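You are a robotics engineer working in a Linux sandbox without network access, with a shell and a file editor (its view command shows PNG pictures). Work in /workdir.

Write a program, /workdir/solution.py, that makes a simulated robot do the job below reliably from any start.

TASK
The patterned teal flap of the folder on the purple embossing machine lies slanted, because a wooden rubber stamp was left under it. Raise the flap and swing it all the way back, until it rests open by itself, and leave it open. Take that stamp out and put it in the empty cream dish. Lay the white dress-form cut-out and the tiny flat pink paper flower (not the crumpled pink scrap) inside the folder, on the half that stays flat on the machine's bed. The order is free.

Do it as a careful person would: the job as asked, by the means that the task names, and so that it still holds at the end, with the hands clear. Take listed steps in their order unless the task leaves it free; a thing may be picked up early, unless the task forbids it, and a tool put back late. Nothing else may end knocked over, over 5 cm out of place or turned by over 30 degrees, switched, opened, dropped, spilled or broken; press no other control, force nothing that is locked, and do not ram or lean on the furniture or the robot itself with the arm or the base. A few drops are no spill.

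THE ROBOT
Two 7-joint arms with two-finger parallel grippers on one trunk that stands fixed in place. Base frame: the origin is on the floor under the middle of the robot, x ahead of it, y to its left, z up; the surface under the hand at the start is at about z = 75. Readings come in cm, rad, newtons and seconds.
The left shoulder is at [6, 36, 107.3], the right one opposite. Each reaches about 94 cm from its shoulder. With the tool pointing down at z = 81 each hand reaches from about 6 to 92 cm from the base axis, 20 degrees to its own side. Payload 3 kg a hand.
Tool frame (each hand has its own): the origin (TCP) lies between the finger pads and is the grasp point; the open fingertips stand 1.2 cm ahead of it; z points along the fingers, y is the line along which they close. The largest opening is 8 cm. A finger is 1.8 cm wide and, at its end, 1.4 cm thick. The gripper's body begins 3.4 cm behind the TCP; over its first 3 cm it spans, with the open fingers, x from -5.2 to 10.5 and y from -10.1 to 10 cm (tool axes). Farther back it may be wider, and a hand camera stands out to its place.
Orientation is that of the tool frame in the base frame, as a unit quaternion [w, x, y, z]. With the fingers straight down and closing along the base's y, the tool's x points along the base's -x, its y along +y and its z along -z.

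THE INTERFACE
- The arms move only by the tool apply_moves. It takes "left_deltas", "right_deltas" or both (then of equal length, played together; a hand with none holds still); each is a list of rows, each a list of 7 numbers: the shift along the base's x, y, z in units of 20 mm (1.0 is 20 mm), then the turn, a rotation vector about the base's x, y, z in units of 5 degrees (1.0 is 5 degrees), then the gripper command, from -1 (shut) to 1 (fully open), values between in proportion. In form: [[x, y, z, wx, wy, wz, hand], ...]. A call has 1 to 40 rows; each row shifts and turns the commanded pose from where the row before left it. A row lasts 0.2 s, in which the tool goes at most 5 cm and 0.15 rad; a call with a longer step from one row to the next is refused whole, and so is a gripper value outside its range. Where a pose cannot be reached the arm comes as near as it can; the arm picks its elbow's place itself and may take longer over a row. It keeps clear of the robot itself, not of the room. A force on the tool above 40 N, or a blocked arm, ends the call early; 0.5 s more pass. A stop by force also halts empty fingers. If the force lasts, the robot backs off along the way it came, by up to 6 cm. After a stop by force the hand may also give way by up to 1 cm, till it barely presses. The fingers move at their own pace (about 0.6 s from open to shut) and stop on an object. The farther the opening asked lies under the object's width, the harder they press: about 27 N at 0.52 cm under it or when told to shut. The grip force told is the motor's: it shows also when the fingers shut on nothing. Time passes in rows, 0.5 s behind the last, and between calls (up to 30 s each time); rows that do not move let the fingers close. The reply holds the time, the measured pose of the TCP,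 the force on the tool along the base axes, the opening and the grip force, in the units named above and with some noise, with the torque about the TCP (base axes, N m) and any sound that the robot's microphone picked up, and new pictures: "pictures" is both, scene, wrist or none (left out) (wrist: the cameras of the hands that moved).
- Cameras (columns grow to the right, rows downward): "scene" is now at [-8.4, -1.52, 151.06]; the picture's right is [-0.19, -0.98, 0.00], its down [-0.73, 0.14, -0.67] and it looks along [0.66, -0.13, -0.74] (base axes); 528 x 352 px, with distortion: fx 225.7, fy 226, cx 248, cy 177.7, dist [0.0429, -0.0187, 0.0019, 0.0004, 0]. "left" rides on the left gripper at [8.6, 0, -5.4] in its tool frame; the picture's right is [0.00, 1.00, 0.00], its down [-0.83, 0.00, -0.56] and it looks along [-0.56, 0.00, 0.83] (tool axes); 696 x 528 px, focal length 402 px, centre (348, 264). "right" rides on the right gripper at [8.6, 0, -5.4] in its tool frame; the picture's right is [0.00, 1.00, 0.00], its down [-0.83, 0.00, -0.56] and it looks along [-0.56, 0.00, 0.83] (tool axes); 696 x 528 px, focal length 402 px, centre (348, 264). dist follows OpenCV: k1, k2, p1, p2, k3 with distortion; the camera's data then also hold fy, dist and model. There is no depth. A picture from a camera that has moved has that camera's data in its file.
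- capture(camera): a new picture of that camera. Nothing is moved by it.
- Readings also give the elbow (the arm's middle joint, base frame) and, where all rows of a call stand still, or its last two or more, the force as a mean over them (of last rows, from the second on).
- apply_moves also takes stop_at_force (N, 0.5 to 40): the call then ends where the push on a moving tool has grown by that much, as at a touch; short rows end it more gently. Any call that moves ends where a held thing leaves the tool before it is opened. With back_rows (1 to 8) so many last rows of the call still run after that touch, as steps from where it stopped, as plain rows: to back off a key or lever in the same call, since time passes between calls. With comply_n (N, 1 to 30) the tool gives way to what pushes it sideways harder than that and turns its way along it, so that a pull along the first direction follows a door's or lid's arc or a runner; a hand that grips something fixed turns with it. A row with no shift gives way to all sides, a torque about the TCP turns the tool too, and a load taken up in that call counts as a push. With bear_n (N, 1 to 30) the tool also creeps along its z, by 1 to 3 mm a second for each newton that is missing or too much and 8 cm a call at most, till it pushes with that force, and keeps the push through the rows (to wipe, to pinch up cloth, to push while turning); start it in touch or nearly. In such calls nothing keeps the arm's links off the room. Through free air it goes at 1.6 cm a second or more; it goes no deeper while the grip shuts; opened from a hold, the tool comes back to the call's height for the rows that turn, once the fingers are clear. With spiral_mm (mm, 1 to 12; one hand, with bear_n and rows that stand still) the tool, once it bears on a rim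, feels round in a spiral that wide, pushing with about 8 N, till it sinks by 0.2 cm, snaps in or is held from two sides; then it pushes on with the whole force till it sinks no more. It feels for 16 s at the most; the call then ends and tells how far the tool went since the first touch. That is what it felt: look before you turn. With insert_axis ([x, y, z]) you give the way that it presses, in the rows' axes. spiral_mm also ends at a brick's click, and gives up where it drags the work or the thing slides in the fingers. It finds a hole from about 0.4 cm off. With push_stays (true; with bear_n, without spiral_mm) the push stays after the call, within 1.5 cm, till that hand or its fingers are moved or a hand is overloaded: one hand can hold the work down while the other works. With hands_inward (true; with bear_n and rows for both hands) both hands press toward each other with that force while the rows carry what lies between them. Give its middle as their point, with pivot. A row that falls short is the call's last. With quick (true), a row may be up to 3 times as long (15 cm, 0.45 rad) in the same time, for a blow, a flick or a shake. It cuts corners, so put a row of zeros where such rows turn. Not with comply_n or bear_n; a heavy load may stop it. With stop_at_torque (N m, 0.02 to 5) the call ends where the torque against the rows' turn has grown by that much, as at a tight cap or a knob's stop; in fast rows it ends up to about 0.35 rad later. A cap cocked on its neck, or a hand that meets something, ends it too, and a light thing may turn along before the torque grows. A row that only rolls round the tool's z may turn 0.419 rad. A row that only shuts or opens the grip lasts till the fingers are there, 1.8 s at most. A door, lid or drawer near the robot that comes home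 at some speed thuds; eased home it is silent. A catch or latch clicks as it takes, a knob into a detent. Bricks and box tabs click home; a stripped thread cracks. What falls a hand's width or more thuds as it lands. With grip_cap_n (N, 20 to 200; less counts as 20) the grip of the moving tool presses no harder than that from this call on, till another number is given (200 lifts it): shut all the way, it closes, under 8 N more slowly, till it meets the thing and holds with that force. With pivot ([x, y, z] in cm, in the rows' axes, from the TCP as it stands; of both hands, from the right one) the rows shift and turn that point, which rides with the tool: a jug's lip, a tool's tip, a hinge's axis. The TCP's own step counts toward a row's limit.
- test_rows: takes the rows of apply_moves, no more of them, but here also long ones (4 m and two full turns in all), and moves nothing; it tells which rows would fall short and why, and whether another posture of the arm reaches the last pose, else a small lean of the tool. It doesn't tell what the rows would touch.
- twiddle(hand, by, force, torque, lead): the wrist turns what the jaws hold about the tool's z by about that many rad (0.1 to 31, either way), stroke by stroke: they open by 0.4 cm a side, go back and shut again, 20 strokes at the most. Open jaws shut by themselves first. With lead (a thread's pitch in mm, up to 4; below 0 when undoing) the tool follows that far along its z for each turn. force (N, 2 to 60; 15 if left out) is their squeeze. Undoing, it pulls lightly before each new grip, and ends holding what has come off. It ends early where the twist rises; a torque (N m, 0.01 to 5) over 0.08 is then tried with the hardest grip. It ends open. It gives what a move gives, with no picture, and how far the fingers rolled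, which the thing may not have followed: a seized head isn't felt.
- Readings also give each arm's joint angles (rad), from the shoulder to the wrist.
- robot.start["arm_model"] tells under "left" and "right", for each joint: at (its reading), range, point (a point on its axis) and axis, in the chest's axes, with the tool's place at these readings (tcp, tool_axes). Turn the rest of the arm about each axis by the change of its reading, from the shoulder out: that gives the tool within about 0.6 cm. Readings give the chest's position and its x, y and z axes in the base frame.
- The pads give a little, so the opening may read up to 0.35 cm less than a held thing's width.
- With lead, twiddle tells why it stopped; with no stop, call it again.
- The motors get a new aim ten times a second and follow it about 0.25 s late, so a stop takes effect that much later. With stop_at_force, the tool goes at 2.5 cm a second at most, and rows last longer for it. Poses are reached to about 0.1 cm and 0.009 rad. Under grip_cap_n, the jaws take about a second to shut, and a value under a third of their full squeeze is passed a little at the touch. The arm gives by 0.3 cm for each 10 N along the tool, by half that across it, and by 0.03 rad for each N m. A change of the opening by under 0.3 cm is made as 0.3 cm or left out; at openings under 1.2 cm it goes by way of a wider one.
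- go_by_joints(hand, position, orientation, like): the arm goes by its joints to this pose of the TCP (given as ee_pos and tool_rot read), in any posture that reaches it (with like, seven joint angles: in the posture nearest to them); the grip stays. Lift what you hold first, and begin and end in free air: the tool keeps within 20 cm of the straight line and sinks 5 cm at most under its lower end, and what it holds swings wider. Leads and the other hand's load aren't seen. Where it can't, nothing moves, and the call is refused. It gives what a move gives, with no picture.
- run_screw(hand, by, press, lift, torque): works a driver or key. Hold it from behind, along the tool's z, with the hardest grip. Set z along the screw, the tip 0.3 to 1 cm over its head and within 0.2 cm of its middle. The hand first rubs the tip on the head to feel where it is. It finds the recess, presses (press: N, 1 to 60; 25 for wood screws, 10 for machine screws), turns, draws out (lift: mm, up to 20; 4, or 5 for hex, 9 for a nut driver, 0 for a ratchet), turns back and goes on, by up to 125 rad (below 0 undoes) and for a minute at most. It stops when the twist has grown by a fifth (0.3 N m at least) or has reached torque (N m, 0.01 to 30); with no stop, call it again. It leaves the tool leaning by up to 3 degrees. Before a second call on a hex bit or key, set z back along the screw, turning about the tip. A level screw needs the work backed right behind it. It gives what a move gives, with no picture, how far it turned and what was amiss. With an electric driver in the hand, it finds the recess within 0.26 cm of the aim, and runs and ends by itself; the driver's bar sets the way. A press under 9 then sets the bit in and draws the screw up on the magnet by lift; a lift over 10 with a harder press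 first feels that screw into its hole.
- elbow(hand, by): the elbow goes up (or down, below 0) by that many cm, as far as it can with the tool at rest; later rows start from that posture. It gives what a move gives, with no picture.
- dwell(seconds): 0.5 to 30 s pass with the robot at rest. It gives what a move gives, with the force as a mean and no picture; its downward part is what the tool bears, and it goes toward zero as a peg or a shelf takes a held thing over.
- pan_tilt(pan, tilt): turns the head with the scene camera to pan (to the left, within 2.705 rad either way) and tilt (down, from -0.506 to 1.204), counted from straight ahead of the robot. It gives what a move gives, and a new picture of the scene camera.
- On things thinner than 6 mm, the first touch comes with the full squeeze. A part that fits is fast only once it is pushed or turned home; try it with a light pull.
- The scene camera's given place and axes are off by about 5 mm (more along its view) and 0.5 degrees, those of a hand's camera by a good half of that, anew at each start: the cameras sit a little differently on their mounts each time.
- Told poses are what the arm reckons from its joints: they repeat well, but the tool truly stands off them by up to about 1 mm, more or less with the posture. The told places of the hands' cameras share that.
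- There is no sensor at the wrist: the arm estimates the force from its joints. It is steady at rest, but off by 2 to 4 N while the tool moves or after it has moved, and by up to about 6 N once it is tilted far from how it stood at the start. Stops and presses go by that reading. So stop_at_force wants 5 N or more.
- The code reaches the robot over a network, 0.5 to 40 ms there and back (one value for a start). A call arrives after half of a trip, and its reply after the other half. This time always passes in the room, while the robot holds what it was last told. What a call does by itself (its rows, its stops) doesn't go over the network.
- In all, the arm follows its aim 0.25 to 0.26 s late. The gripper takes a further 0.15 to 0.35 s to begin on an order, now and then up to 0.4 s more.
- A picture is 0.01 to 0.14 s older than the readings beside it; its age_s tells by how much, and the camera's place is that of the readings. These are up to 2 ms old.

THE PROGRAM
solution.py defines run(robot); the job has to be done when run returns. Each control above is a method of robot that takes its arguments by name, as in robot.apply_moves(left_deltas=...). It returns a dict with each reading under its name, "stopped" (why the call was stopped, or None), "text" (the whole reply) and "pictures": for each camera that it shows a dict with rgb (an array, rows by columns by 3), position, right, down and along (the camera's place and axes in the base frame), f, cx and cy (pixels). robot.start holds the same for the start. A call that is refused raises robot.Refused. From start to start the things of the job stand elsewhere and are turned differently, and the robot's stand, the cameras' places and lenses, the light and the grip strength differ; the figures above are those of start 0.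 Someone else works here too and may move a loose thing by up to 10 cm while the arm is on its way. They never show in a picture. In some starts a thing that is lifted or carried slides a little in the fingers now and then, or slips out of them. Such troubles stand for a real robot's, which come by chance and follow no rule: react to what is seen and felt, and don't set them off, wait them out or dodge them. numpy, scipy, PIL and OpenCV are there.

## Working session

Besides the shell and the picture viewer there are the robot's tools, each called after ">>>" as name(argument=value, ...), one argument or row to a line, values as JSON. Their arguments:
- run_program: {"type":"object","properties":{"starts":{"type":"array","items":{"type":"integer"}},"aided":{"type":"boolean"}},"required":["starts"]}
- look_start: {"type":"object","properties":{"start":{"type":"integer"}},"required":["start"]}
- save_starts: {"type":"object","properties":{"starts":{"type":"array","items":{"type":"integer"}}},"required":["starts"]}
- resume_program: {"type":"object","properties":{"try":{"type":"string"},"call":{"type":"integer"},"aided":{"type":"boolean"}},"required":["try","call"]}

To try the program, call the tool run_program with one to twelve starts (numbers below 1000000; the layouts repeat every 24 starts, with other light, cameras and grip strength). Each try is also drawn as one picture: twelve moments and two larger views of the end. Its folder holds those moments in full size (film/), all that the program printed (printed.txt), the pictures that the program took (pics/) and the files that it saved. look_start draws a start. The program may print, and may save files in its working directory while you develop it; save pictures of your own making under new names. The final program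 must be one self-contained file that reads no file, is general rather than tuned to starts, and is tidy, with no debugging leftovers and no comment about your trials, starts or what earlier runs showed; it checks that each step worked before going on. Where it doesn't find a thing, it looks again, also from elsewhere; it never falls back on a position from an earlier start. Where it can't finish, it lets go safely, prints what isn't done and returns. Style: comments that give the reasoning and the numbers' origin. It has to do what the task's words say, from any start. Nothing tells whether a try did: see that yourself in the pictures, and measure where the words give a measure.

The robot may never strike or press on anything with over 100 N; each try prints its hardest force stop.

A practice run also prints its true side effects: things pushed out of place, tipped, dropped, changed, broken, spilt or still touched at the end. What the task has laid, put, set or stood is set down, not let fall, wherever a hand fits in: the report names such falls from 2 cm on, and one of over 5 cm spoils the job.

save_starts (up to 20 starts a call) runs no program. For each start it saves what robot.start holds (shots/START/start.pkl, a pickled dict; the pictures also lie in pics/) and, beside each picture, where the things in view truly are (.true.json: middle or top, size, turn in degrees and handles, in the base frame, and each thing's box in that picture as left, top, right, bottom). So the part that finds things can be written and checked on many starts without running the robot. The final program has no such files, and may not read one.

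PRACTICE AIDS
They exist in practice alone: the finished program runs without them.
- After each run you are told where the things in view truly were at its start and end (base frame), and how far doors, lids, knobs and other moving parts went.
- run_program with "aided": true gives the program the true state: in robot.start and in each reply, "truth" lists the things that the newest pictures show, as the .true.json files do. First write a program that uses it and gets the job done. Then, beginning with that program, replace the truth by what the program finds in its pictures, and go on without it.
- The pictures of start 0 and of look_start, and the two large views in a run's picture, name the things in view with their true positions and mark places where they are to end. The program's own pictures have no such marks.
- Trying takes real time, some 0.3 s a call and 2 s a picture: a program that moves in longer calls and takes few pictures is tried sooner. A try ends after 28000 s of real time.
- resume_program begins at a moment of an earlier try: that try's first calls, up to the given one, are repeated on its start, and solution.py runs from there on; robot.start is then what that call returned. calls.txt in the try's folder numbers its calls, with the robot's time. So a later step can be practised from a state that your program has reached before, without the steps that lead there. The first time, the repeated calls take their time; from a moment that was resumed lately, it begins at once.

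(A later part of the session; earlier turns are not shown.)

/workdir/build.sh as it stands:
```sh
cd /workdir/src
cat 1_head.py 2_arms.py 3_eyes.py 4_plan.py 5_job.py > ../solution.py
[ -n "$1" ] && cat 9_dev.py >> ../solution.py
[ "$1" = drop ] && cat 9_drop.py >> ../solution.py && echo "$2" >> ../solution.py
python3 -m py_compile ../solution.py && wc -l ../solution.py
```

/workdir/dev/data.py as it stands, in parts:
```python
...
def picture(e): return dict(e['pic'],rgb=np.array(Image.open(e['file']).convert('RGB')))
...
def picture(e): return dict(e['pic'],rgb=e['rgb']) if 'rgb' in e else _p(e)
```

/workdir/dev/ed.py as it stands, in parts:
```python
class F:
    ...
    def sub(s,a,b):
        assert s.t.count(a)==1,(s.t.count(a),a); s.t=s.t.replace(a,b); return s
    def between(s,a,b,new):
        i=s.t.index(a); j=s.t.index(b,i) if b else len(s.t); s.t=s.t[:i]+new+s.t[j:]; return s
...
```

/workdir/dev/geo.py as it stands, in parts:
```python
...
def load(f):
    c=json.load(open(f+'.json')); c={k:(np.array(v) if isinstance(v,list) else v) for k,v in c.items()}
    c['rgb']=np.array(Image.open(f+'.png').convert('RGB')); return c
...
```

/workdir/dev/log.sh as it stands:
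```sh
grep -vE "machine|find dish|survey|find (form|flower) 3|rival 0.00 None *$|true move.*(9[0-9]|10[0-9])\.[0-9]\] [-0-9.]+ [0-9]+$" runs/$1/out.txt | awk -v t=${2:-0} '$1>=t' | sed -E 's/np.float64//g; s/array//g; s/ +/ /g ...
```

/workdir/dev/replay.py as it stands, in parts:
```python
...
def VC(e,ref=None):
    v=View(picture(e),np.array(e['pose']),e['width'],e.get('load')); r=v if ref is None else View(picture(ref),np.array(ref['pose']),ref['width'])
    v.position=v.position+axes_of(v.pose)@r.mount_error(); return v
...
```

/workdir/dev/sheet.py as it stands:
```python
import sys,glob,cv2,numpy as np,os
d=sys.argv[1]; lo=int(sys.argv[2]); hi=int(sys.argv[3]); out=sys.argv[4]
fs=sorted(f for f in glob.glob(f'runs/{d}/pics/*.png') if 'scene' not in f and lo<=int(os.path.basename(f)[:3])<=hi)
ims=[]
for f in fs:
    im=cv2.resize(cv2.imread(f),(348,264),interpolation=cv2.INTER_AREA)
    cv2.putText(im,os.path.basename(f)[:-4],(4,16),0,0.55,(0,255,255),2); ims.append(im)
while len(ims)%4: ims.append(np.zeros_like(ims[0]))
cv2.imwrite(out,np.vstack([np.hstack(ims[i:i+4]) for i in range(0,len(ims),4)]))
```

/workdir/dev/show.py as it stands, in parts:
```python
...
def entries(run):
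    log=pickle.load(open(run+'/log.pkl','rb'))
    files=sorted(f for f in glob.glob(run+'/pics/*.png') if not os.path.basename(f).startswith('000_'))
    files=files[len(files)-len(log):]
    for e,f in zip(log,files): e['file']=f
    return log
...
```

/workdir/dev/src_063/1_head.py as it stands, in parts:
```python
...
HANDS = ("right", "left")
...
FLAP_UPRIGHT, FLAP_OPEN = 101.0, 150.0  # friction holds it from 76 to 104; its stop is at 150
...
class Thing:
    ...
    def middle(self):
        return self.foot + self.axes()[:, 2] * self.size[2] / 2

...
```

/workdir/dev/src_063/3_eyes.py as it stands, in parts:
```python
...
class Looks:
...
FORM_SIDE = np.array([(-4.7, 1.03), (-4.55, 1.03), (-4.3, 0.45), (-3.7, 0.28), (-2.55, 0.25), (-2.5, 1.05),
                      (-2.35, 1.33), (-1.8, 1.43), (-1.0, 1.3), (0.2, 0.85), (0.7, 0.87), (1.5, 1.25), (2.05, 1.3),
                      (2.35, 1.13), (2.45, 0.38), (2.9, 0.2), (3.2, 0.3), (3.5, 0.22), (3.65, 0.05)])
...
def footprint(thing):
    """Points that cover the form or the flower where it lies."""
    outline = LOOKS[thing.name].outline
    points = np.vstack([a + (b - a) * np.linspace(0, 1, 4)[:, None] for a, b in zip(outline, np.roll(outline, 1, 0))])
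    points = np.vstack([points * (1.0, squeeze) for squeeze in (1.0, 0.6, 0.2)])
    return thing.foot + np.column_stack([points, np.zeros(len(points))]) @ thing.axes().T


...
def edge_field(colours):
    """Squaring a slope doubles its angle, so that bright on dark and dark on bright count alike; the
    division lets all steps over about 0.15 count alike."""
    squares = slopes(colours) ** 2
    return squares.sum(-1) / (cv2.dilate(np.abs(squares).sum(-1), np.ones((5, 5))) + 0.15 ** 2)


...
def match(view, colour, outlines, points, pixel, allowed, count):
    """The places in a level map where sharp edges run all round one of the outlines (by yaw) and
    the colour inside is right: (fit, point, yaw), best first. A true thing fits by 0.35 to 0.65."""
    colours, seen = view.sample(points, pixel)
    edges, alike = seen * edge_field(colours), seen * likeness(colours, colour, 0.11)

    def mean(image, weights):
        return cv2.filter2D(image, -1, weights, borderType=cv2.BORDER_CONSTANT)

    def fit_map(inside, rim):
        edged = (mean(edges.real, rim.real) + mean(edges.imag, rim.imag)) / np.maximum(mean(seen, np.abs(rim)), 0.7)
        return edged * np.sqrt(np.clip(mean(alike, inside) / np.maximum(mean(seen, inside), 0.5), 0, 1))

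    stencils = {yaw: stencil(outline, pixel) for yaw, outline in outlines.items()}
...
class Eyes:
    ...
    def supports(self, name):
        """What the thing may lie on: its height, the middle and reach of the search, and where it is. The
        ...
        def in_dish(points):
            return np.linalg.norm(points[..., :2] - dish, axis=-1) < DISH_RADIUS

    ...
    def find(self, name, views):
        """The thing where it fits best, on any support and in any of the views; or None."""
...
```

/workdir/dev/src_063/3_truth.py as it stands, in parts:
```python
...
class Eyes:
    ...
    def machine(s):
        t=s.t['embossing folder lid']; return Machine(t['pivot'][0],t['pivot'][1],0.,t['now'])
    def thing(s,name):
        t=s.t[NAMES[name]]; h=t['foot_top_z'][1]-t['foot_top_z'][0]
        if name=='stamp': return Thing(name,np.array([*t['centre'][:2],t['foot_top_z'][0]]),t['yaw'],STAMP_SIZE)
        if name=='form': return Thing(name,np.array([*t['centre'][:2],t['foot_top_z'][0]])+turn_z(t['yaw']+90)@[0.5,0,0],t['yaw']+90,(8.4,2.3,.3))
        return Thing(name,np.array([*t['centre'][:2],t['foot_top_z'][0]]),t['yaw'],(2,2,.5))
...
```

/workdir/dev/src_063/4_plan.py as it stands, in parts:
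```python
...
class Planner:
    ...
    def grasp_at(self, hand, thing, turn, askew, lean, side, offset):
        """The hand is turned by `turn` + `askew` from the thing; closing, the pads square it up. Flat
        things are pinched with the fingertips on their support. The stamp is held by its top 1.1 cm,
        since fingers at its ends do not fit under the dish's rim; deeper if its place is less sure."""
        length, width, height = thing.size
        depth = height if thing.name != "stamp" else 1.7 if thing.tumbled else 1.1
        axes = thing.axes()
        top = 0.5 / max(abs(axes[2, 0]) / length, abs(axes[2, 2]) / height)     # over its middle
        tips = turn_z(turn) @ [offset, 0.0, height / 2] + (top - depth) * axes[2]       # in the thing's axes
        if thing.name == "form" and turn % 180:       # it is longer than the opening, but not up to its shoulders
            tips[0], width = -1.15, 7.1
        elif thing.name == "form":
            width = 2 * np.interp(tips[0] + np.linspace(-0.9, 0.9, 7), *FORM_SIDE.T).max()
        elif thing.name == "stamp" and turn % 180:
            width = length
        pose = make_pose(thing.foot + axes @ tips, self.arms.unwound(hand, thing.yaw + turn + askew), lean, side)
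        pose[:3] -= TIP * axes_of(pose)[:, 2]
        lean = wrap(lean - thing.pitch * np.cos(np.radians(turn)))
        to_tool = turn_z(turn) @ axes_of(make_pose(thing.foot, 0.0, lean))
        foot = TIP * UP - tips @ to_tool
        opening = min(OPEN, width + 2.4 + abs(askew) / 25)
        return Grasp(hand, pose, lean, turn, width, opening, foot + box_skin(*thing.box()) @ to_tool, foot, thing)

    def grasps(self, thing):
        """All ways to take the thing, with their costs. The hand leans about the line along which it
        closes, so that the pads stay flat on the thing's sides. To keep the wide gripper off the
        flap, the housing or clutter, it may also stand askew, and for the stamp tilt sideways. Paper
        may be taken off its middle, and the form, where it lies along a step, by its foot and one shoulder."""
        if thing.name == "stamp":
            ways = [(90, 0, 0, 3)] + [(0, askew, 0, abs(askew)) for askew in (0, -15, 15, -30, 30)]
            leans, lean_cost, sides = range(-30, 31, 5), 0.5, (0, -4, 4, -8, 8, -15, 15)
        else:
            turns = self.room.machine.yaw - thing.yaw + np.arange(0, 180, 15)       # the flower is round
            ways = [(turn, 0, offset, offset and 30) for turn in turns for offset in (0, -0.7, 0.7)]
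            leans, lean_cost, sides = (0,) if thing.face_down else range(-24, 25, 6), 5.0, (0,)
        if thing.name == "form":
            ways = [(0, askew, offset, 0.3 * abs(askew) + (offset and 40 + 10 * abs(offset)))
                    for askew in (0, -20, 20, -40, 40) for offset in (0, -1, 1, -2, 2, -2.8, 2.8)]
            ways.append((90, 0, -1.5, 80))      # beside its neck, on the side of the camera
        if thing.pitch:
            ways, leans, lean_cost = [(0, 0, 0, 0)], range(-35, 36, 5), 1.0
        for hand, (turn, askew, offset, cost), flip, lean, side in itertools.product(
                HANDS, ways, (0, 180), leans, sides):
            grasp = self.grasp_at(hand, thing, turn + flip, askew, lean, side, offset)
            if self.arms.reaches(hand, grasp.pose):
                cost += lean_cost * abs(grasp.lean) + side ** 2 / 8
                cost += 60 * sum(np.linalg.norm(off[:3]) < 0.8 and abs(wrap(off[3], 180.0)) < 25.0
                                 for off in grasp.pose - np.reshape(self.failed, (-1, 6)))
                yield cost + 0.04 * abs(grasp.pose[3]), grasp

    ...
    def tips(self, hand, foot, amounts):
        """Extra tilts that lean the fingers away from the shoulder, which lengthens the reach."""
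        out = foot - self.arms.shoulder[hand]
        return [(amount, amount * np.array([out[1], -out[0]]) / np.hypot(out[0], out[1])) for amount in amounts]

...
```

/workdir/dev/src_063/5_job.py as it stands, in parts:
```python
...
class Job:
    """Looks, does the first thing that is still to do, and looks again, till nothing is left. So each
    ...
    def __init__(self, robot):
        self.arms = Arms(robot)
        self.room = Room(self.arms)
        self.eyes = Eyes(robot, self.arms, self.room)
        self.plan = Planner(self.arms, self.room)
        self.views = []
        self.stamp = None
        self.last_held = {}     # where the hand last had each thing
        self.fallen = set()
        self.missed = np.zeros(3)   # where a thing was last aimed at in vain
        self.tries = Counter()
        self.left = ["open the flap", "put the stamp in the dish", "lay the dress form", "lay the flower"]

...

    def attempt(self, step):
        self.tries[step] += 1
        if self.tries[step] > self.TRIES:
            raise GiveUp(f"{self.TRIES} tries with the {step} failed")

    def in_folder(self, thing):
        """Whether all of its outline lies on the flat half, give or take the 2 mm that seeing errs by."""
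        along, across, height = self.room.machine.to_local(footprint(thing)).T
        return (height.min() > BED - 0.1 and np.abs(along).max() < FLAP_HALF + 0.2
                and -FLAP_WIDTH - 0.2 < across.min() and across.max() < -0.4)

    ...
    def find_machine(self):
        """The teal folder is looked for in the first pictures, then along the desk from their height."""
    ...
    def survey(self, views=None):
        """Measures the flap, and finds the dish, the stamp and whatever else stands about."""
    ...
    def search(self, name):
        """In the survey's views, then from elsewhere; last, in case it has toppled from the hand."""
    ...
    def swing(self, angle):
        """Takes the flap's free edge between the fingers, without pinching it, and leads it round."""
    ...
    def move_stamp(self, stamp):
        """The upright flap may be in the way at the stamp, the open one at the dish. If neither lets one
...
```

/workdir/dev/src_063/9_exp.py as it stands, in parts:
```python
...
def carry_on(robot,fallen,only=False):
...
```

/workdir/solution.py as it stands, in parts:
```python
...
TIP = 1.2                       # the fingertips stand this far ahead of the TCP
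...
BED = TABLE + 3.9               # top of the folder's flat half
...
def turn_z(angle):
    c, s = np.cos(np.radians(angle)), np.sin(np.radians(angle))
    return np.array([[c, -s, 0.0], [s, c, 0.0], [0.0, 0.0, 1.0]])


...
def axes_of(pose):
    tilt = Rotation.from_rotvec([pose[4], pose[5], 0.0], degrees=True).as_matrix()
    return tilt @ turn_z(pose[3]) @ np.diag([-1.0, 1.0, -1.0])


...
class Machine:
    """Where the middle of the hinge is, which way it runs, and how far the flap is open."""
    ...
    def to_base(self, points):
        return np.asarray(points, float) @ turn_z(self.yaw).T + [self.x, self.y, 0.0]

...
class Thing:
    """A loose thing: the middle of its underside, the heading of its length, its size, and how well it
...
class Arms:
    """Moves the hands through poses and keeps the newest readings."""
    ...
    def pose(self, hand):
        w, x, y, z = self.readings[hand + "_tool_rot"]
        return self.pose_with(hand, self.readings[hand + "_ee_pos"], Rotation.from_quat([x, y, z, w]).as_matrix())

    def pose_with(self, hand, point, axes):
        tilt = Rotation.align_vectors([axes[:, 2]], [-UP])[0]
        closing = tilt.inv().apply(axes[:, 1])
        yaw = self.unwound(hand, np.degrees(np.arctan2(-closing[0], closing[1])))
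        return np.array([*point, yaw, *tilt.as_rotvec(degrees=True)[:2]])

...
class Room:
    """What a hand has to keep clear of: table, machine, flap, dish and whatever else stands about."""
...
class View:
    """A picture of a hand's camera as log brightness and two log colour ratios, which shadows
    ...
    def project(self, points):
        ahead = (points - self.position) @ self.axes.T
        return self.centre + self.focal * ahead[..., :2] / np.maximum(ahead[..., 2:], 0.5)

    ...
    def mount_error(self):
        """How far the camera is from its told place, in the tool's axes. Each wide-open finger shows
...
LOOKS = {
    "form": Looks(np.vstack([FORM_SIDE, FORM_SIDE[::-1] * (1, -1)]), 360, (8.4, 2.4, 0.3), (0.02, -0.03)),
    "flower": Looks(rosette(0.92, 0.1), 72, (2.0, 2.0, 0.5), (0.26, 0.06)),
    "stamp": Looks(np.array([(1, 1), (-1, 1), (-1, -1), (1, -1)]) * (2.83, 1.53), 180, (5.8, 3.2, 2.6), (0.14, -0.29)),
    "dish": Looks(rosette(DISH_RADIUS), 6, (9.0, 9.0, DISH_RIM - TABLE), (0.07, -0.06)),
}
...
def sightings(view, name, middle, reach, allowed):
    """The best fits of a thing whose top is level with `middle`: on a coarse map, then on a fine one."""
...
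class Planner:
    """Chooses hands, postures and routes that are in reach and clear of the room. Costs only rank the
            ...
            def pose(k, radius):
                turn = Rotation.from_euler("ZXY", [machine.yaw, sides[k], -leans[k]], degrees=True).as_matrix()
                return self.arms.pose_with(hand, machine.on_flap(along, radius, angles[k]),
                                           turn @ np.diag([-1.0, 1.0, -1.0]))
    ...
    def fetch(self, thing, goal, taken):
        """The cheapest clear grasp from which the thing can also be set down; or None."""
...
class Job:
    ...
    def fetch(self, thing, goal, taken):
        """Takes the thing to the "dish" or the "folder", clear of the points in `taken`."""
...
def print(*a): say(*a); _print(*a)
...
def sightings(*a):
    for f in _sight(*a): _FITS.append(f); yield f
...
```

>>> resume_program(
  try="064_start162",
  call=102,
  aided=true,
)

```text
start 162: the program ran to its end; ended at 267 s after 23 calls; force stops 0; side effects: none; picture: runs/069_start162/film.png
truly, at the start (base frame, cm): embossing folder lid middle [86.1, -7.2, 81.4], turned to 20.5 degrees (shut 0.0, open 150.0); rubber stamp middle [85.9, -10.5, 80.2], turned -90.0 degrees; dish top [73.5, 8.9, 75.7], turned -88.0 degrees; chipboard dress form middle [61.8, -10.0, 75.2], turned -90.0 degrees; embossing folder top [85.9, -7.5, 78.9], turned -90.0 degrees; paper flower middle [61.0, -2.0, 75.3], turned -90.0 degrees; punch lever middle [71.8, -27.5, 80.6], turned to -0.0 degrees (shut 0.0, open 20.0); bead tub middle [63.0, 9.0, 77.8], turned -90.0 degrees; card strip middle [65.5, -18.5, 75.0], turned -86.0 degrees; circle punch middle [68.5, -29.5, 77.5], turned -90.0 degrees; bead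 dish middle [73.5, 8.9, 76.6], turned -88.0 degrees
truly, at the end (base frame, cm): embossing folder lid middle [86.1, 4.9, 82.4], turned to 150.0 degrees (shut 0.0, open 150.0); rubber stamp middle [73.5, 8.8, 77.4], turned -135.0 degrees; dish top [73.5, 8.9, 75.7], turned -88.0 degrees; chipboard dress form middle [90.4, -10.9, 79.0], turned -90.0 degrees; embossing folder top [85.9, -7.5, 78.9], turned -90.0 degrees; paper flower middle [82.1, -5.2, 79.1], turned -75.0 degrees; embosser bed middle [86.1, -7.5, 78.5], slid to -0.0 (shut 0.0, open 22.8); embosser roller middle [98.5, -7.5, 80.9], turned to -0.0 degrees (shut 0.0, open 360.0); embossing machine middle [97.5, -7.5, 81.3], turned -90.0 degrees; embosser crank middle [98.5, -20.2, 87.7], turned to -0.0 degrees (shut 0.0, open 360.0); crumpled paper scrap middle [85.4, -23.8, 76.0]; rinse glass middle [95.0, -28.0, 79.3], turned -90.0 degrees; punch lever middle [71.8, -27.5, 80.6], turned to -0.0 degrees (shut 0.0, open 20.0); punch ram middle [71.5, -27.5, 78.6], slid to -0.0 (shut 0.0, open 1.6); card strip middle [65.5, -18.5, 75.0], turned -86.0 degrees; circle punch middle [68.5, -29.5, 77.5], turned -90.0 degrees
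truly, parts that move: embossing folder lid turns from 0 (shut) to 150 (open) degrees: 20.5 at the start, 20.5 to 150 on the way, 150 at the end; punch lever turns from 0 (shut) to 20 (open) degrees: -0 at the start, -0 to -0 on the way, -0 at the end; embosser bed slides from 0 (shut) to 228 (open) mm: 0 at the start, 0 to 0 on the way, -0 at the end; embosser roller turns from 0 (shut) to 360 (open) degrees: 0 at the start, 0 to 0 on the way, -0 at the end; punch ram slides from 0 (shut) to 16 (open) mm: -0 at the start, -0 to -0 on the way, -0 at the end; embosser crank turns from 0 (shut) to 360 (open) degrees: 0 at the start, 0 to 0.1 on the way, -0 at the end
[ 88.95 -10.8   80.65 180.    -0.   -35.  ] True
hover [ 89.01 -10.9   87.68] [0.9, -2.7, 2.1] ([90.4, -10.9, 79.0], -90.0) [86.1, -0.9, 79.0]
touch [ 88.95 -10.82  80.8 ] [1.2, -2.0, 2.0] ([90.4, -10.9, 79.0], -90.0) [86.1, -0.9, 79.0]
press [ 88.98 -10.84  80.7 ] [0.0, -3.1, 6.1] ([90.4, -10.9, 79.0], -90.0) [86.1, -0.9, 79.0]
drag [ 88.08 -10.91  80.68] [4.3, -2.3, 6.0] ([90.4, -10.9, 79.0], -90.0) [86.1, -0.9, 79.0]
drag [ 87.11 -10.93  80.66] [5.0, -2.2, 5.9] ([90.4, -10.9, 79.0], -90.0) [86.1, -0.9, 79.0]
drag [ 86.02 -10.82  80.57] [3.3, -2.4, 3.6] ([90.4, -10.9, 79.0], -90.0) [86.1, -0.9, 79.0]
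drag [ 84.91 -10.85  80.38] [3.1, -2.7, 2.3] ([90.4, -10.9, 79.0], -90.0) [86.1, -0.9, 79.0]
up [ 84.94 -10.91  87.44] [1.9, -2.1, 0.7] ([90.4, -10.9, 79.0], -90.0) [86.1, -0.9, 79.0]
```

```bash
cd /workdir; python3 dev/sheet.py 064_start165 45 101 dev/s165.png;  python3 dev/sheet.py 064_start170 105 160 dev/s170.png; python3 - <<'E'
import cv2,numpy as np
a=cv2.imread('/workdir/dev/s165.png'); b=cv2.imread('/workdir/dev/s170.png')
cv2.imwrite('/workdir/dev/s165_170.png',cv2.resize(np.vstack([a,b]),None,fx=.85,fy=.85,interpolation=cv2.INTER_AREA))
E
```

```text
(no output)
```

View /workdir/dev/s165_170.png

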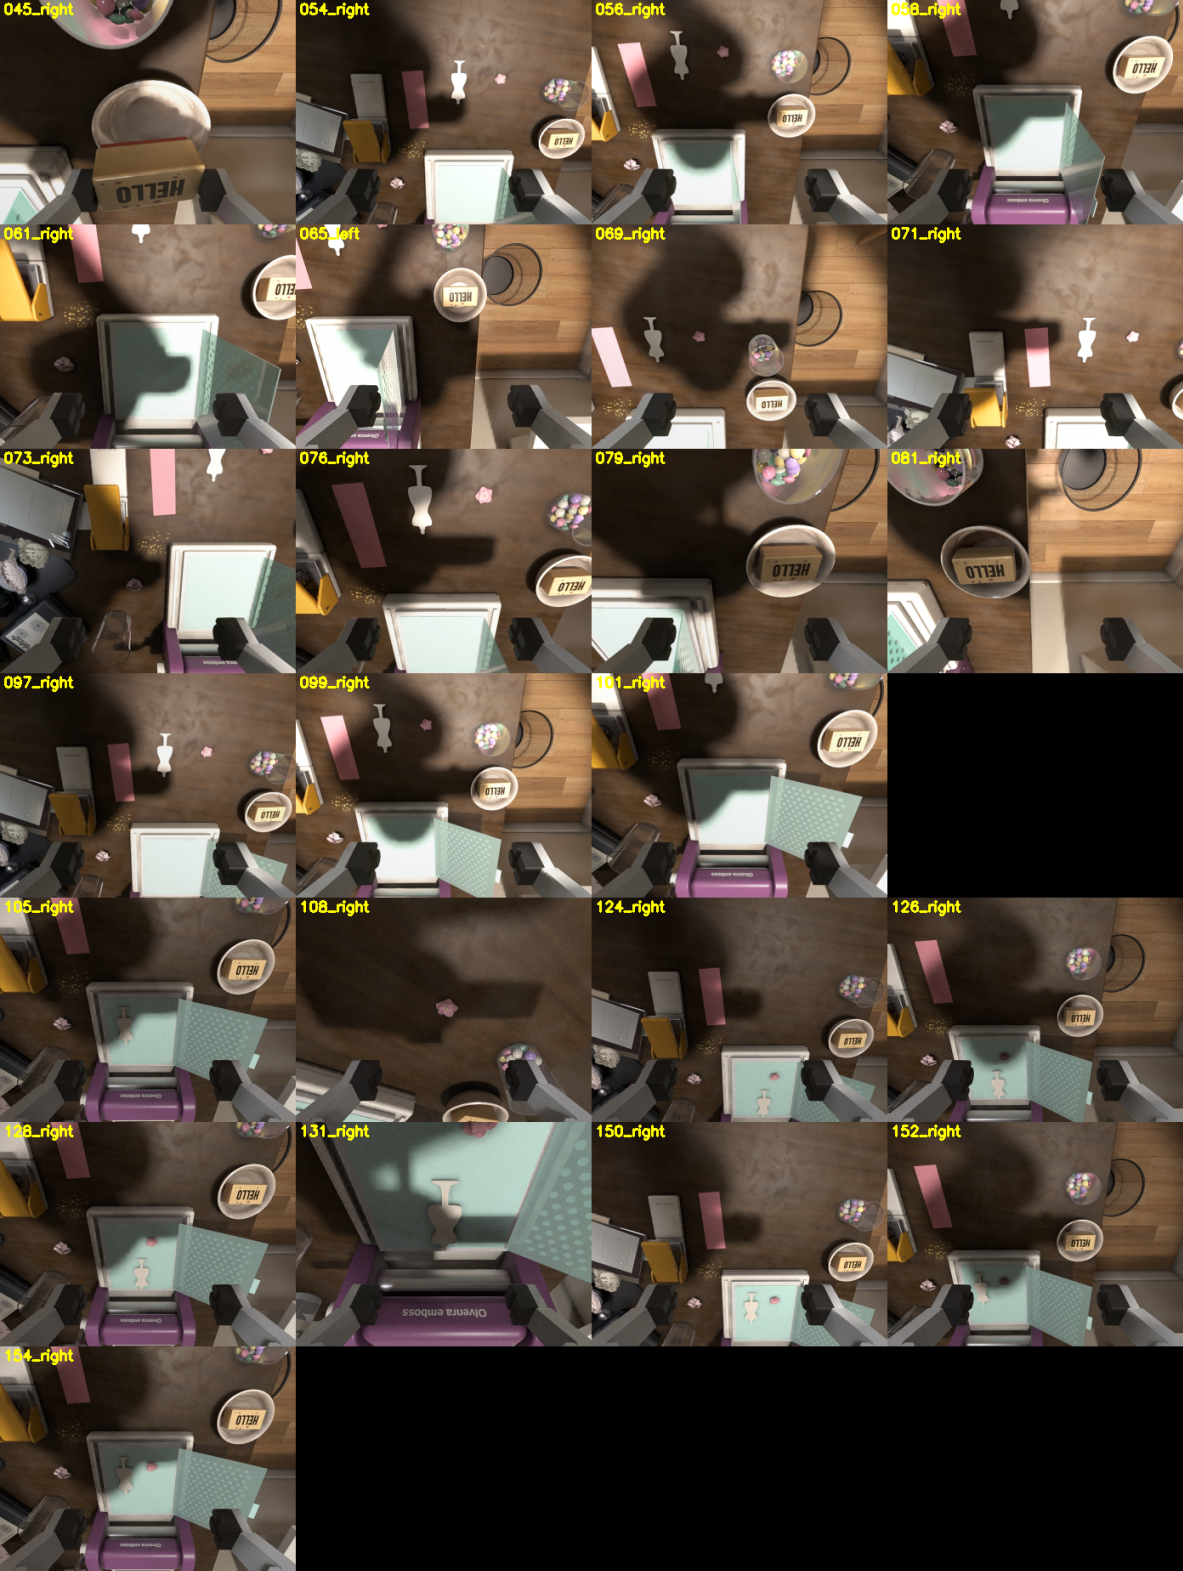

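```bash
cd /workdir; cat > /tmp/p.py <<'E'
from ed import *
with F('4_plan.py') as f:
    f.sub('''        elif thing.name == "form":
            width = 2 * np.interp(tips[0] + np.linspace(-0.9, 0.9, 7), *FORM_SIDE.T).max()
''','''        elif thing.name == "form":                    # leaning pads meet its thin edge only with their lower corners
            slope = np.tan(np.radians(lean)) * np.cos(np.radians(turn))
            pad = np.linspace(-0.9, 0.9, 13)
            width = 2 * np.interp(tips[0] + pad[pad * slope < height - 0.9 * abs(slope)], *FORM_SIDE.T).max()
''')
    f.sub('''            ways.append((90, 0, -1.5, 80))      # beside its neck, on the side of the camera
''','''            ways.append((90, 0, -1.5, 80))      # beside its neck, on the side of the camera
            leans = range(-40, 41, 5)           # for the far end of the bed, in front of the housing
''')
    f.sub('''                HANDS, ways, (0, 180), leans, sides):
            grasp =''','''                HANDS, ways, (0, 180), leans, sides):
            if thing.name == "form" and askew and abs(lean) > 10:       # mere corners would squeeze it away
                continue
            grasp =''')
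E
PYTHONPATH=/workdir/dev python3 /tmp/p.py; cat > /tmp/e.py <<'E'
def run(robot): carry_on(robot,[])
E
bash dev/exp.sh
```

```text
(no output)
```

>>> resume_program(
  try="064_start162",
  call=102,
  aided=true,
)

```text
start 162: the program ran to its end; ended at 353 s after 36 calls; force stops 0; side effects: none; picture: runs/070_start162/film.png
truly, at the start (base frame, cm): embossing folder lid middle [86.1, -7.2, 81.4], turned to 20.5 degrees (shut 0.0, open 150.0); rubber stamp middle [85.9, -10.5, 80.2], turned -90.0 degrees; dish top [73.5, 8.9, 75.7], turned -88.0 degrees; chipboard dress form middle [61.8, -10.0, 75.2], turned -90.0 degrees; embossing folder top [85.9, -7.5, 78.9], turned -90.0 degrees; paper flower middle [61.0, -2.0, 75.3], turned -90.0 degrees; punch lever middle [71.8, -27.5, 80.6], turned to -0.0 degrees (shut 0.0, open 20.0); bead tub middle [63.0, 9.0, 77.8], turned -90.0 degrees; card strip middle [65.5, -18.5, 75.0], turned -86.0 degrees; circle punch middle [68.5, -29.5, 77.5], turned -90.0 degrees; bead dish middle [73.5, 8.9, 76.6], turned -88.0 degrees
truly, at the end (base frame, cm): embossing folder lid middle [86.1, 4.9, 82.4], turned to 150.0 degrees (shut 0.0, open 150.0); rubber stamp middle [73.5, 8.8, 77.4], turned -135.0 degrees; dish top [73.5, 8.9, 75.7], turned -88.0 degrees; chipboard dress form middle [84.4, -10.2, 79.0], turned -90.0 degrees; embossing folder top [85.9, -7.5, 78.9], turned -90.0 degrees; paper flower middle [82.1, -5.2, 79.1], turned -75.0 degrees; punch lever middle [71.8, -27.5, 80.6], turned to -0.0 degrees (shut 0.0, open 20.0); card blank middle [45.0, -50.0, 75.0], turned -90.0 degrees; punch ram middle [71.5, -27.5, 78.6], slid to -0.0 (shut 0.0, open 1.6); card strip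 middle [65.5, -18.5, 75.0], turned -86.0 degrees; circle punch middle [68.5, -29.5, 77.5], turned -90.0 degrees; bead tub middle [63.0, 9.0, 77.8], turned -90.0 degrees; paper pad middle [66.4, -45.4, 75.2], turned -110.0 degrees; card kit pack middle [71.2, -42.9, 75.6], turned -110.0 degrees; cream rosette middle [78.6, -42.7, 76.7]; bead dish middle [73.5, 8.9, 76.6], turned -88.0 degrees
truly, parts that move: embossing folder lid turns from 0 (shut) to 150 (open) degrees: 20.5 at the start, 20.5 to 150 on the way, 150 at the end; punch lever turns from 0 (shut) to 20 (open) degrees: -0 at the start, -0 to -0 on the way, -0 at the end; embosser bed slides from 0 (shut) to 228 (open) mm: 0 at the start, 0 to 0 on the way, 0 at the end; embosser roller turns from 0 (shut) to 360 (open) degrees: 0 at the start, 0 to 0.1 on the way, 0.1 at the end; punch ram slides from 0 (shut) to 16 (open) mm: -0 at the start, -0 to -0 on the way, -0 at the end; embosser crank turns from 0 (shut) to 360 (open) degrees: 0 at the start, 0 to 0.2 on the way, 0.2 at the end
DONE {'form': 1}
```

```bash
cd /workdir; cut -c1-220 runs/070_start162/out.txt | grep -vE "find dish|survey|find stamp|machine" | sed -E 's/np.float64//g; s/array//g; s/ +/ /g' | head -30
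```

```text
250 find form 3 pic 2 fit 0.51 rival 0.16 (([ 90.98, -10.8 , 78.9 ]), 0) [0.08 0.1 0. ]
250 find flower 3 pic 2 fit 0.62 rival 0.13 (([81.9, -5.2, 78.9]), -4) [-0.2 0. 0. ]
250 fetch ('form', 'folder', (150.0), ('right', ([ 88.29, -10.8 , 79.88, 180. , -0. , -35. ]), (0.5182608695652174))) cpu 1
277 find form 1 pic 3 fit 0.47 rival 0.17 (([ 90.9, -10.8, 78.9]), 0) [-0. 0.1 0. ]
289 touch right [ 88.22 -10.84 80.37] F [1.9, -3.1, 2.8]
291 touch right [ 88.24 -10.69 80.38] F [2.4, -3.6, 2.6]
294 pick (True, 0.5, 18.3, None) cpu 0
310 touch right [ 82.13 -10.13 80.42] F [0.5, -1.8, 2.4]
313 touch right [ 82.12 -10.24 80.41] F [0.5, -1.3, 1.8]
316 set_down (([ 82.11, -10.2 , 79.88, 180. , -0. , -35. ]), 0.5) cpu 0
316 deliver ('right', ([ 0.29, 0.89, 0.01, 1.46, -0.72, 0.26, -2.19])) cpu 1
326 true move chipboard dress form [90.4, -10.9, 79.0] -> [84.4, -10.2, 79.0] -90.0 0
330 find form 3 pic 6 fit 0.57 rival 0.20 (([ 85.02, -10.2 , 78.9 ]), 0) [ 0.12 -0. 0. ]
330 find flower 3 pic 6 fit 0.61 rival 0.14 (([81.98, -5.2 , 78.9 ]), -4) [-0.12 0. 0. ]
330 DONE {'form': 1}
```

```bash
cd /workdir; bash build.sh >/dev/null; cat > dev/t_bed.py <<'E'
import sys,pickle,time; sys.path.insert(0,'/workdir')
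from solution import *
st=pickle.load(open('/workdir/shots/0/start.pkl','rb'))
class R: start=st
arms=Arms(R); room=Room(arms); plan=Planner(arms,room)
name=sys.argv[1]; yaw=float(sys.argv[2])
for x,y in eval(sys.argv[3]):
    room.machine=m=Machine(x,y,0.,150.); room.dish=np.array([x-12.5,y+10]); print('machine',x,y)
    for b in (-12.4,-10,-7,-4,-2.5,-1):
        row=[]
        for a in (-7,-4.5,0,3,4.5,5.5,6.5,7.5):
            t=Thing(name,m.to_base([a,b,BED]),yaw,LOOKS[name].size,.5)
            g=plan.fetch(t,'folder',())
            off=g and ((g.pose[:3]+TIP*axes_of(g.pose)[:,2]-t.foot)@turn_z(yaw))[0]
            row.append('%s%4d/%3d/%4.1f'%(g.hand[0],g.pose[3],g.lean,off) if g else '      -       ')
        print('%5.1f'%b,' | '.join(row),flush=True)
E
(python3 dev/t_bed.py form 0 "[(86.1,-0.9),(76.1,4.1)]" > /tmp/o1.txt &  python3 dev/t_bed.py form 0 "[(81.1,4.1),(81.1,14.1)]" > /tmp/o2.txt; wait); cat /tmp/o1.txt /tmp/o2.txt
```

```text
machine 86.1 -0.9
-12.4 r   0/  0/ 0.0 | r   0/  0/ 0.0 | r   0/ 15/ 0.0 | r   0/ 15/-2.0 | r   0/ 20/-2.8 | r 180/-35/-2.8 |       -        |       -       
-10.0 r   0/  0/ 0.0 | r   0/  5/ 0.0 | r   0/ 15/ 0.0 | r   0/ 15/-2.8 | r 180/-35/-2.0 | r 180/-35/-2.8 |       -        |       -       
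 -7.0 r   0/  0/ 0.0 | r   0/  5/ 0.0 | r   0/ 20/ 0.0 | r   0/ 20/-2.8 |       -        |       -        |       -        |       -       
 -4.0 r  40/  5/ 0.0 | r  40/  0/-2.8 |       -        |       -        |       -        |       -        |       -        |       -       
 -2.5 r  40/  5/ 0.0 | r  40/  5/-2.8 |       -        |       -        |       -        |       -        |       -        |       -       
 -1.0 r  40/  5/ 0.0 | r  40/  5/-2.8 |       -        |       -        |       -        |       -        |       -        |       -       
machine 76.1 4.1
-12.4 r   0/  0/ 0.0 | r   0/  0/ 0.0 | r   0/  0/ 0.0 | r   0/  0/-1.0 | r   0/  0/-2.8 | r   0/  5/-2.8 | r   0/ 15/-2.8 |       -       
-10.0 r   0/  0/ 0.0 | r   0/  0/ 0.0 | r   0/  0/ 0.0 | r   0/  0/-1.0 | r   0/  0/-2.8 | r   0/  5/-2.8 | r   0/ 15/-2.8 |       -       
 -7.0 r   0/  0/ 0.0 | r   0/  0/ 0.0 | r   0/  0/ 0.0 | r   0/  0/-1.0 | r   0/  5/-2.0 | r   0/  5/-2.8 | r   0/ 15/-2.8 |       -       
 -4.0 r  40/  0/ 0.0 | r  40/  0/-2.8 |       -        |       -        |       -        |       -        |       -        |       -       
 -2.5 r  40/  0/ 0.0 | r  40/  0/-2.8 |       -        |       -        |       -        |       -        |       -        |       -       
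 -1.0 r  40/  0/ 0.0 | r  90/  0/-1.2 |       -        |       -        |       -        |       -        |       -        |       -       
machine 81.1 4.1
-12.4 r   0/  0/ 0.0 | r   0/  0/ 0.0 | r   0/  5/ 0.0 | r   0/ 15/ 0.0 | r   0/ 10/-2.0 | r   0/ 10/-2.8 | r   0/ 15/-2.8 |       -       
-10.0 r   0/  0/ 0.0 | r   0/  0/ 0.0 | r   0/  5/ 0.0 | r   0/ 15/ 0.0 | r   0/ 10/-2.8 | r   0/ 15/-2.8 | r   0/ 20/-2.8 |       -       
 -7.0 r   0/  0/ 0.0 | r   0/  0/ 0.0 | r   0/ 10/ 0.0 | r   0/ 10/-2.8 | r   0/ 15/-2.8 | r   0/ 20/-2.0 |       -        |       -       
 -4.0 r  40/  0/ 0.0 | r  40/  0/-2.8 |       -        |       -        |       -        |       -        |       -        |       -       
 -2.5 r  40/  0/ 0.0 | r  40/  0/-2.8 |       -        |       -        |       -        |       -        |       -        |       -       
 -1.0 r  40/  0/ 0.0 | r  90/  0/-1.2 |       -        |       -        |       -        |       -        |       -        |       -       
machine 81.1 14.1
-12.4 l   0/  0/ 0.0 | l   0/  0/ 0.0 | l   0/ 10/ 0.0 | l   0/ 20/ 0.0 | l   0/ 20/-2.8 | l   0/ 20/-2.8 |       -        |       -       
-10.0 l   0/  0/ 0.0 | l   0/  0/ 0.0 | l   0/ 10/ 0.0 | l   0/ 10/-2.0 | l   0/ 15/-2.0 | l   0/ 20/-2.0 | l   0/ 20/-2.8 |       -       
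 -7.0 l   0/  0/ 0.0 | l   0/  0/ 0.0 | l   0/  5/ 0.0 | l   0/ 15/ 0.0 | l   0/ 10/-2.8 | l   0/ 15/-2.8 | l   0/ 15/-2.8 |       -       
 -4.0 l  40/  0/ 0.0 | l  40/  0/-2.8 |       -        |       -        |       -        |       -        |       -        |       -       
 -2.5 l  40/  0/ 0.0 | l  40/  0/-2.8 |       -        |       -        |       -        |       -        |       -        |       -       
 -1.0 l  40/  0/ 0.0 | l  40/  0/-2.8 |       -        |       -        |       -        |       -        |       -        |       -       
```

```bash
cd /workdir; cat runs/064_start165/pics/054_right.json | head -c 600; echo; cat > dev/t_pic.py <<'E'
import sys,pickle,json,glob; sys.path.insert(0,'/workdir')
import solution as S
from solution import *
st=pickle.load(open('/workdir/shots/0/start.pkl','rb'))
class R: start=st
arms=Arms(R)
def load(f,opening=8.0):
    j=json.load(open(f[:-4]+'.json')); hand='left' if 'left' in f else 'right'
    j=j.get('camera',j) if isinstance(j.get('camera'),dict) else j
    C=np.array([j['right'],j['down'],j['along']]); T=np.array([[0,1,0],[-.829,0,-.559],[-.559,0,.829]])
    axes=C.T@T; pose=arms.pose_with(hand,np.array(j['position'])-axes@[8.6,0,-5.4],axes)
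    j['rgb']=cv2.imread(f)[...,::-1].copy()
    v=View(j,pose,opening); v.position+=axes_of(pose)@v.mount_error(); v.rgb=j['rgb']; return v
if __name__=='__main__':
  dish=np.array([62.6,15.8])
  for n in ('054_right','056_right','058_right','061_right','065_left','069_right','076_right','079_right','097_right','099_right','101_right'):
    v=load(f'/workdir/runs/064_start165/pics/{n}.png')
    fits=list(sightings(v,'stamp',np.array([*dish,78.8]),9.0,lambda p:np.linalg.norm(p[...,:2]-dish,axis=-1)<4.5))
    u,w=v.project(np.array([62.6,15.7,78.7])+np.array([[1.1,2.3,0],[-1.1,-2.3,0]]))[0].astype(int)
    print(n,[(round(float(f),2),np.round(p[:2],1).tolist(),y) for f,p,y in fits[:2]],v.rgb[min(w,527),min(u,695)],np.round(v.colours[min(w,527),min(u,695),1:],2))
E
python3 dev/t_pic.py
```

```text
{"position": [46.16, -7.94, 108.32], "right": [-0.0016, 1.0, 0.0027], "down": [0.9393, 0.0006, 0.3429], "along": [0.3429, 0.0031, -0.9393], "f": 402.2, "cx": 348.0, "cy": 264.0, "age_s": 0.021}
054_right [(0.24, [62.4, 15.4], 90)] [255 255 202] [-0.03 -0.19]
056_right [(0.25, [62.6, 15.6], 90)] [254 254 226] [-0.02 -0.08]
058_right [(0.23, [62.7, 15.4], 92), (0.24, [62.7, 15.4], 90)] [254 253 214] [-0.04 -0.1 ]
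061_right [(0.22, [62.8, 15.4], 90), (0.22, [62.7, 15.2], 92)] [254 255 223] [-0.06 -0.06]
065_left [(0.22, [62.7, 15.6], 90)] [255 255 210] [-0.06 -0.1 ]
069_right [(0.24, [62.6, 15.6], 94), (0.1, [59.4, 15.3], 94)] [247 248 233] [-0.01 -0.04]
076_right [(0.22, [62.6, 15.6], 94), (0.1, [59.4, 15.5], 94)] [255 244 191] [-0.   -0.16]
079_right [(0.46, [62.5, 15.6], 94)] [100  79  53] [ 0.2  -0.35]
097_right [(0.26, [62.5, 15.4], 90)] [244 237 187] [ 0.01 -0.2 ]
099_right [(0.26, [62.7, 15.6], 92), (0.06, [59.5, 15.6], 92)] [253 254 231] [-0.02 -0.06]
101_right [(0.26, [62.7, 15.4], 90), (0.26, [62.7, 15.4], 90)] [251 250 211] [-0.04 -0.11]
```

```bash
cd /workdir; cat dev/replay.py; ls runs/*/log.pkl | wc -l; ls runs/*/log.pkl | sed 's/_start.*//' | uniq -c | awk '$1>=6' | tr '\n' ' '
```

```text
import sys,time,numpy as np,pickle
sys.path.insert(0,'/workdir/dev')
exec(''.join(open('/workdir/src/'+f).read() for f in ['1_head.py','2_arms.py','3_eyes.py','4_plan.py','5_job.py']))
from data import *
np.set_printoptions(precision=2,suppress=True,linewidth=200)
def VC(e,ref=None):
    v=View(picture(e),np.array(e['pose']),e['width'],e.get('load')); r=v if ref is None else View(picture(ref),np.array(ref['pose']),ref['width'])
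    v.position=v.position+axes_of(v.pose)@r.mount_error(); return v
class R: pass
def job_at(run,i):
    "job state as after the survey whose first picture is entry i"
    L=entries(run); s=int(run.rstrip('/').split('start')[-1])%24
    r=R(); r.start=pickle.load(open(f'/workdir/shots/{s}/start.pkl','rb')); j=Job(r)
    vs=[VC(e) for e in L[i:i+3]]
    first=[VC(e) for e in L[:3]]
    j.room.machine,_=fit_machine(first,j.eyes.rough_machine(first),False); j.survey(vs); return j,L
def clutter_pic(j):
    m=j.room.machine; mid=m.to_base([-14,-6,TABLE]); P=j.room.clutter.data; P=P[np.argsort(P[:,2])]
    return mid,P
if __name__=='__main__':
    ims=[]
    for a in sys.argv[1:]:
        run,i=a.split(':'); j,L=job_at('/workdir/runs/'+run,int(i)); mid,P=clutter_pic(j); v=j.views[0]
        uv=v.project(level_map(mid,32,.125)).astype(np.float32); im=cv2.remap(picture(L[int(i)])['rgb'],uv,None,cv2.INTER_LINEAR)//2+20
        for p in P:
            c=cv2.applyColorMap(np.uint8([[np.clip((p[2]-75)*25,0,255)]]),cv2.COLORMAP_JET)[0,0,::-1]
            cv2.circle(im,tuple(np.round((p[:2]-mid[:2]+32)/.125).astype(int).tolist()),2,c.tolist(),-1)
        ims.append(im)
    if len(ims)==1: ims+=[picture(e)['rgb'][:513] for e in L[int(i):int(i)+2]]
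    Image.fromarray(np.hstack(ims)).save('/workdir/dev/a.png')
148
      6 runs/008      12 runs/009      12 runs/013       8 runs/014       8 runs/016       6 runs/017      12 runs/018      12 runs/045      12 runs/051       6 runs/052      12 runs/058       6 runs/060 
```

```bash
cd /workdir; cat dev/data.py | head -20; cat > dev/t_burn.py <<'E'
import sys,glob
sys.argv,args=sys.argv[:1],sys.argv[1:]
exec(open('/workdir/dev/replay.py').read().split("if __name__")[0])
cv2.setNumThreads(1)
N={'stamp':'rubber stamp','form':'chipboard dress form','flower':'paper flower','dish':'bead dish'}
_lk=likeness; K=[0.0]
def likeness(c,col,s): return np.maximum(_lk(c,col,s),K[0]*np.clip((c[...,0]-5.35)/.15,0,1)).astype(np.float32)
st=pickle.load(open('/workdir/shots/0/start.pkl','rb')); r=R(); r.start=st; job=Job(r)
items=[]
for run in sorted(sum([glob.glob(f'/workdir/runs/{n}_start*') for n in ('018','045','051','058','013')],[])):
    L=entries(run)
    for i,e in enumerate(L):
        if e['tag']=='view_from' and e['dish'] is not None and e['truth']:
            items.append(((picture(e)['rgb'][::4,::4,1]>240).mean(),run,i))
items.sort(reverse=True); per=Counter(); sel=[]
for b,run,i in items:
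    if per[run]<4: per[run]+=1; sel.append((b,run,i))
sel=sel[:90][int(args[0])::2]; out=[]
for b,run,i in sel:
    L=entries(run); e=L[i]; v=VC(e); job.room.machine=Machine(**e['machine']); job.room.dish=e['dish']
    T={t['name']:t for x in L[:i+1] for t in x['truth'] or []}
    for name in N:
        c=np.array(T[N[name]]['centre']); size=LOOKS[name].size; row=[]
        for k in (0.0,0.6):
            K[0]=k
            F=[f for lv,mid,reach,al in job.eyes.supports(name) for f in sightings(v,name,np.array([*mid,lv+size[2]]),reach,al)]
            row+=[max([f[0] for f in F if np.linalg.norm(f[1][:2]-c[:2])<1.2],default=0),max([(f[0],*f[1]) for f in F if np.linalg.norm(f[1][:2]-c[:2])>4],default=(0,0,0,0))]
        out.append((b,run,i,name,*row))
    pickle.dump(out,open(f'/tmp/burn{args[0]}.pkl','wb'))
E
(timeout 560 python3 dev/t_burn.py 0 & timeout 560 python3 dev/t_burn.py 1; wait); cat > /tmp/r.py <<'E'
import pickle,numpy as np
O=sum([pickle.load(open(f'/tmp/burn{k}.pkl','rb')) for k in (0,1)],[])
print(len(O)//4,'views, burnt share',O[0][0],O[-1][0])
for n in ('stamp','form','flower','dish'):
    o=[x for x in O if x[3]==n]
    for t,f in ((4,5),(6,7)):
        T=np.array([x[t] for x in o]); Fa=np.array([x[f][0] for x in o])
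        print(n,'found',(T>.3).sum(),'of',len(T),'false top',np.round(np.sort(Fa)[-5:],2))
E
python3 /tmp/r.py
```

```text
import pickle,glob,json,numpy as np
from PIL import Image
from show import entries
def all_entries(pattern='/workdir/runs/00[789]_start*'):
    out=[]
    for run in sorted(glob.glob(pattern)):
        known={}
        for e in entries(run):
            for t in e['truth'] or []: known[t['name']]=t
            e['known']=dict(known); e['seen']={t['name']:t for t in e['truth'] or []}; e['run']=run.split('/')[-1]
            out.append(e)
    return out
def picture(e): return dict(e['pic'],rgb=np.array(Image.open(e['file']).convert('RGB')))
def start_entries(starts=range(24)):
    from truth import truth
    out=[]
    for s in starts:
        st=pickle.load(open(f'/workdir/shots/{s}/start.pkl','rb'))
        for c in ('left','right'):
            p=dict(st['pictures'][c]); p.pop('rgb')
90 views, burnt share 0.09164925113200975 0.006748519679554163
stamp found 71 of 90 false top [0.19 0.19 0.2  0.23 0.23]
stamp found 77 of 90 false top [0.19 0.19 0.2  0.23 0.23]
form found 61 of 90 false top [0.2  0.21 0.21 0.21 0.21]
form found 61 of 90 false top [0.2  0.21 0.21 0.21 0.21]
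flower found 64 of 90 false top [0.18 0.18 0.19 0.21 0.25]
flower found 65 of 90 false top [0.18 0.18 0.19 0.21 0.25]
dish found 84 of 90 false top [0.2  0.2  0.21 0.21 0.21]
dish found 84 of 90 false top [0.2  0.2  0.21 0.21 0.21]
```

```bash
cd /workdir; cat > /tmp/p.py <<'E'
from ed import *
with F('3_eyes.py') as f:
    f.sub('''    edges, alike = seen * edge_field(colours), seen * likeness(colours, colour, 0.11)
''','''    bleached = np.clip((colours[..., 0] - 5.35) / 0.15, 0, 1)       # from a green of 210 to 240, any colour fades
    edges, alike = seen * edge_field(colours), seen * np.maximum(likeness(colours, colour, 0.11), 0.65 * bleached)
''')
with F('5_job.py') as f:
    f.between('''        self.left = ["open the flap"''','''    def attempt(self, step):''','''        self.tasks = {"raise the flap": self.raise_flap, "put the stamp in the dish": self.stow_stamp,
                      "swing the flap right back": self.open_flap, "lay the dress form": self.lay_form,
                      "lay the flower": self.lay_flower}
        self.done = set()
        self.dead_ends = Counter()

    def run(self):
        self.find_machine()
        while not all(self.settled(task) for task in self.tasks):
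            self.survey()

    def settled(self, task):
        """Whether the newest views show the task done; if not, a step toward that is made. A dead end may
        be a mere error of seeing, so the task is dropped only at the third. The others still go on,
        unless the flap or the stamp covers the bed."""
        if self.dead_ends[task] == 3:
            return True
        self.done.discard(task)
        try:
            if self.tasks[task]():
                self.done.add(task)
        except GiveUp as reason:
            self.dead_ends[task] += 1
            if self.dead_ends[task] == 3:
                if self.room.machine.flap < FLAP_RAISED or self.stamp and self.stamp.middle()[2] > BED:
                    raise
                print(f"Cannot {task}, because {reason}.")
        return task in self.done

    def raise_flap(self):
        if self.room.machine.flap >= FLAP_RAISED:
            return True
        self.swing(FLAP_UPRIGHT)
        return False

    def stow_stamp(self):
        self.stamp = self.stamp or self.search("stamp")
        if self.room.in_dish(self.stamp) and abs(self.stamp.pitch) < 25.0:
            return True
        self.move_stamp(self.stamp)
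        return False

    def open_flap(self):
        if self.room.machine.flap > FLAP_OPEN - 10.0:
            return True
        self.swing(FLAP_OPEN)
        return False

    def lay_form(self):
        form = self.search("form")
        if self.in_folder(form):
            return True
        flower = self.eyes.find("flower", self.views)
        self.fetch(form, "folder", footprint(flower) if flower else ())
        return False

    def lay_flower(self):
        flower, form = self.search("flower"), self.eyes.find("form", self.views)
        taken = footprint(form) if form else np.zeros((0, 3))
        if self.in_folder(flower) and cKDTree(taken).query(flower.foot)[0] > 0.7:
            return True
        self.fetch(flower, "folder", taken)
        return False

''')
E
sed -n 1,40p dev/ed.py
```

```text
class F:
    def __init__(s,name): s.p='/workdir/src/'+name; s.t=open(s.p).read()
    def sub(s,a,b):
        assert s.t.count(a)==1,(s.t.count(a),a); s.t=s.t.replace(a,b); return s
    def between(s,a,b,new):
        i=s.t.index(a); j=s.t.index(b,i) if b else len(s.t); s.t=s.t[:i]+new+s.t[j:]; return s
    def __enter__(s): return s
    def __exit__(s,e,*a):
        if e is None: open(s.p,'w').write(s.t)
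```

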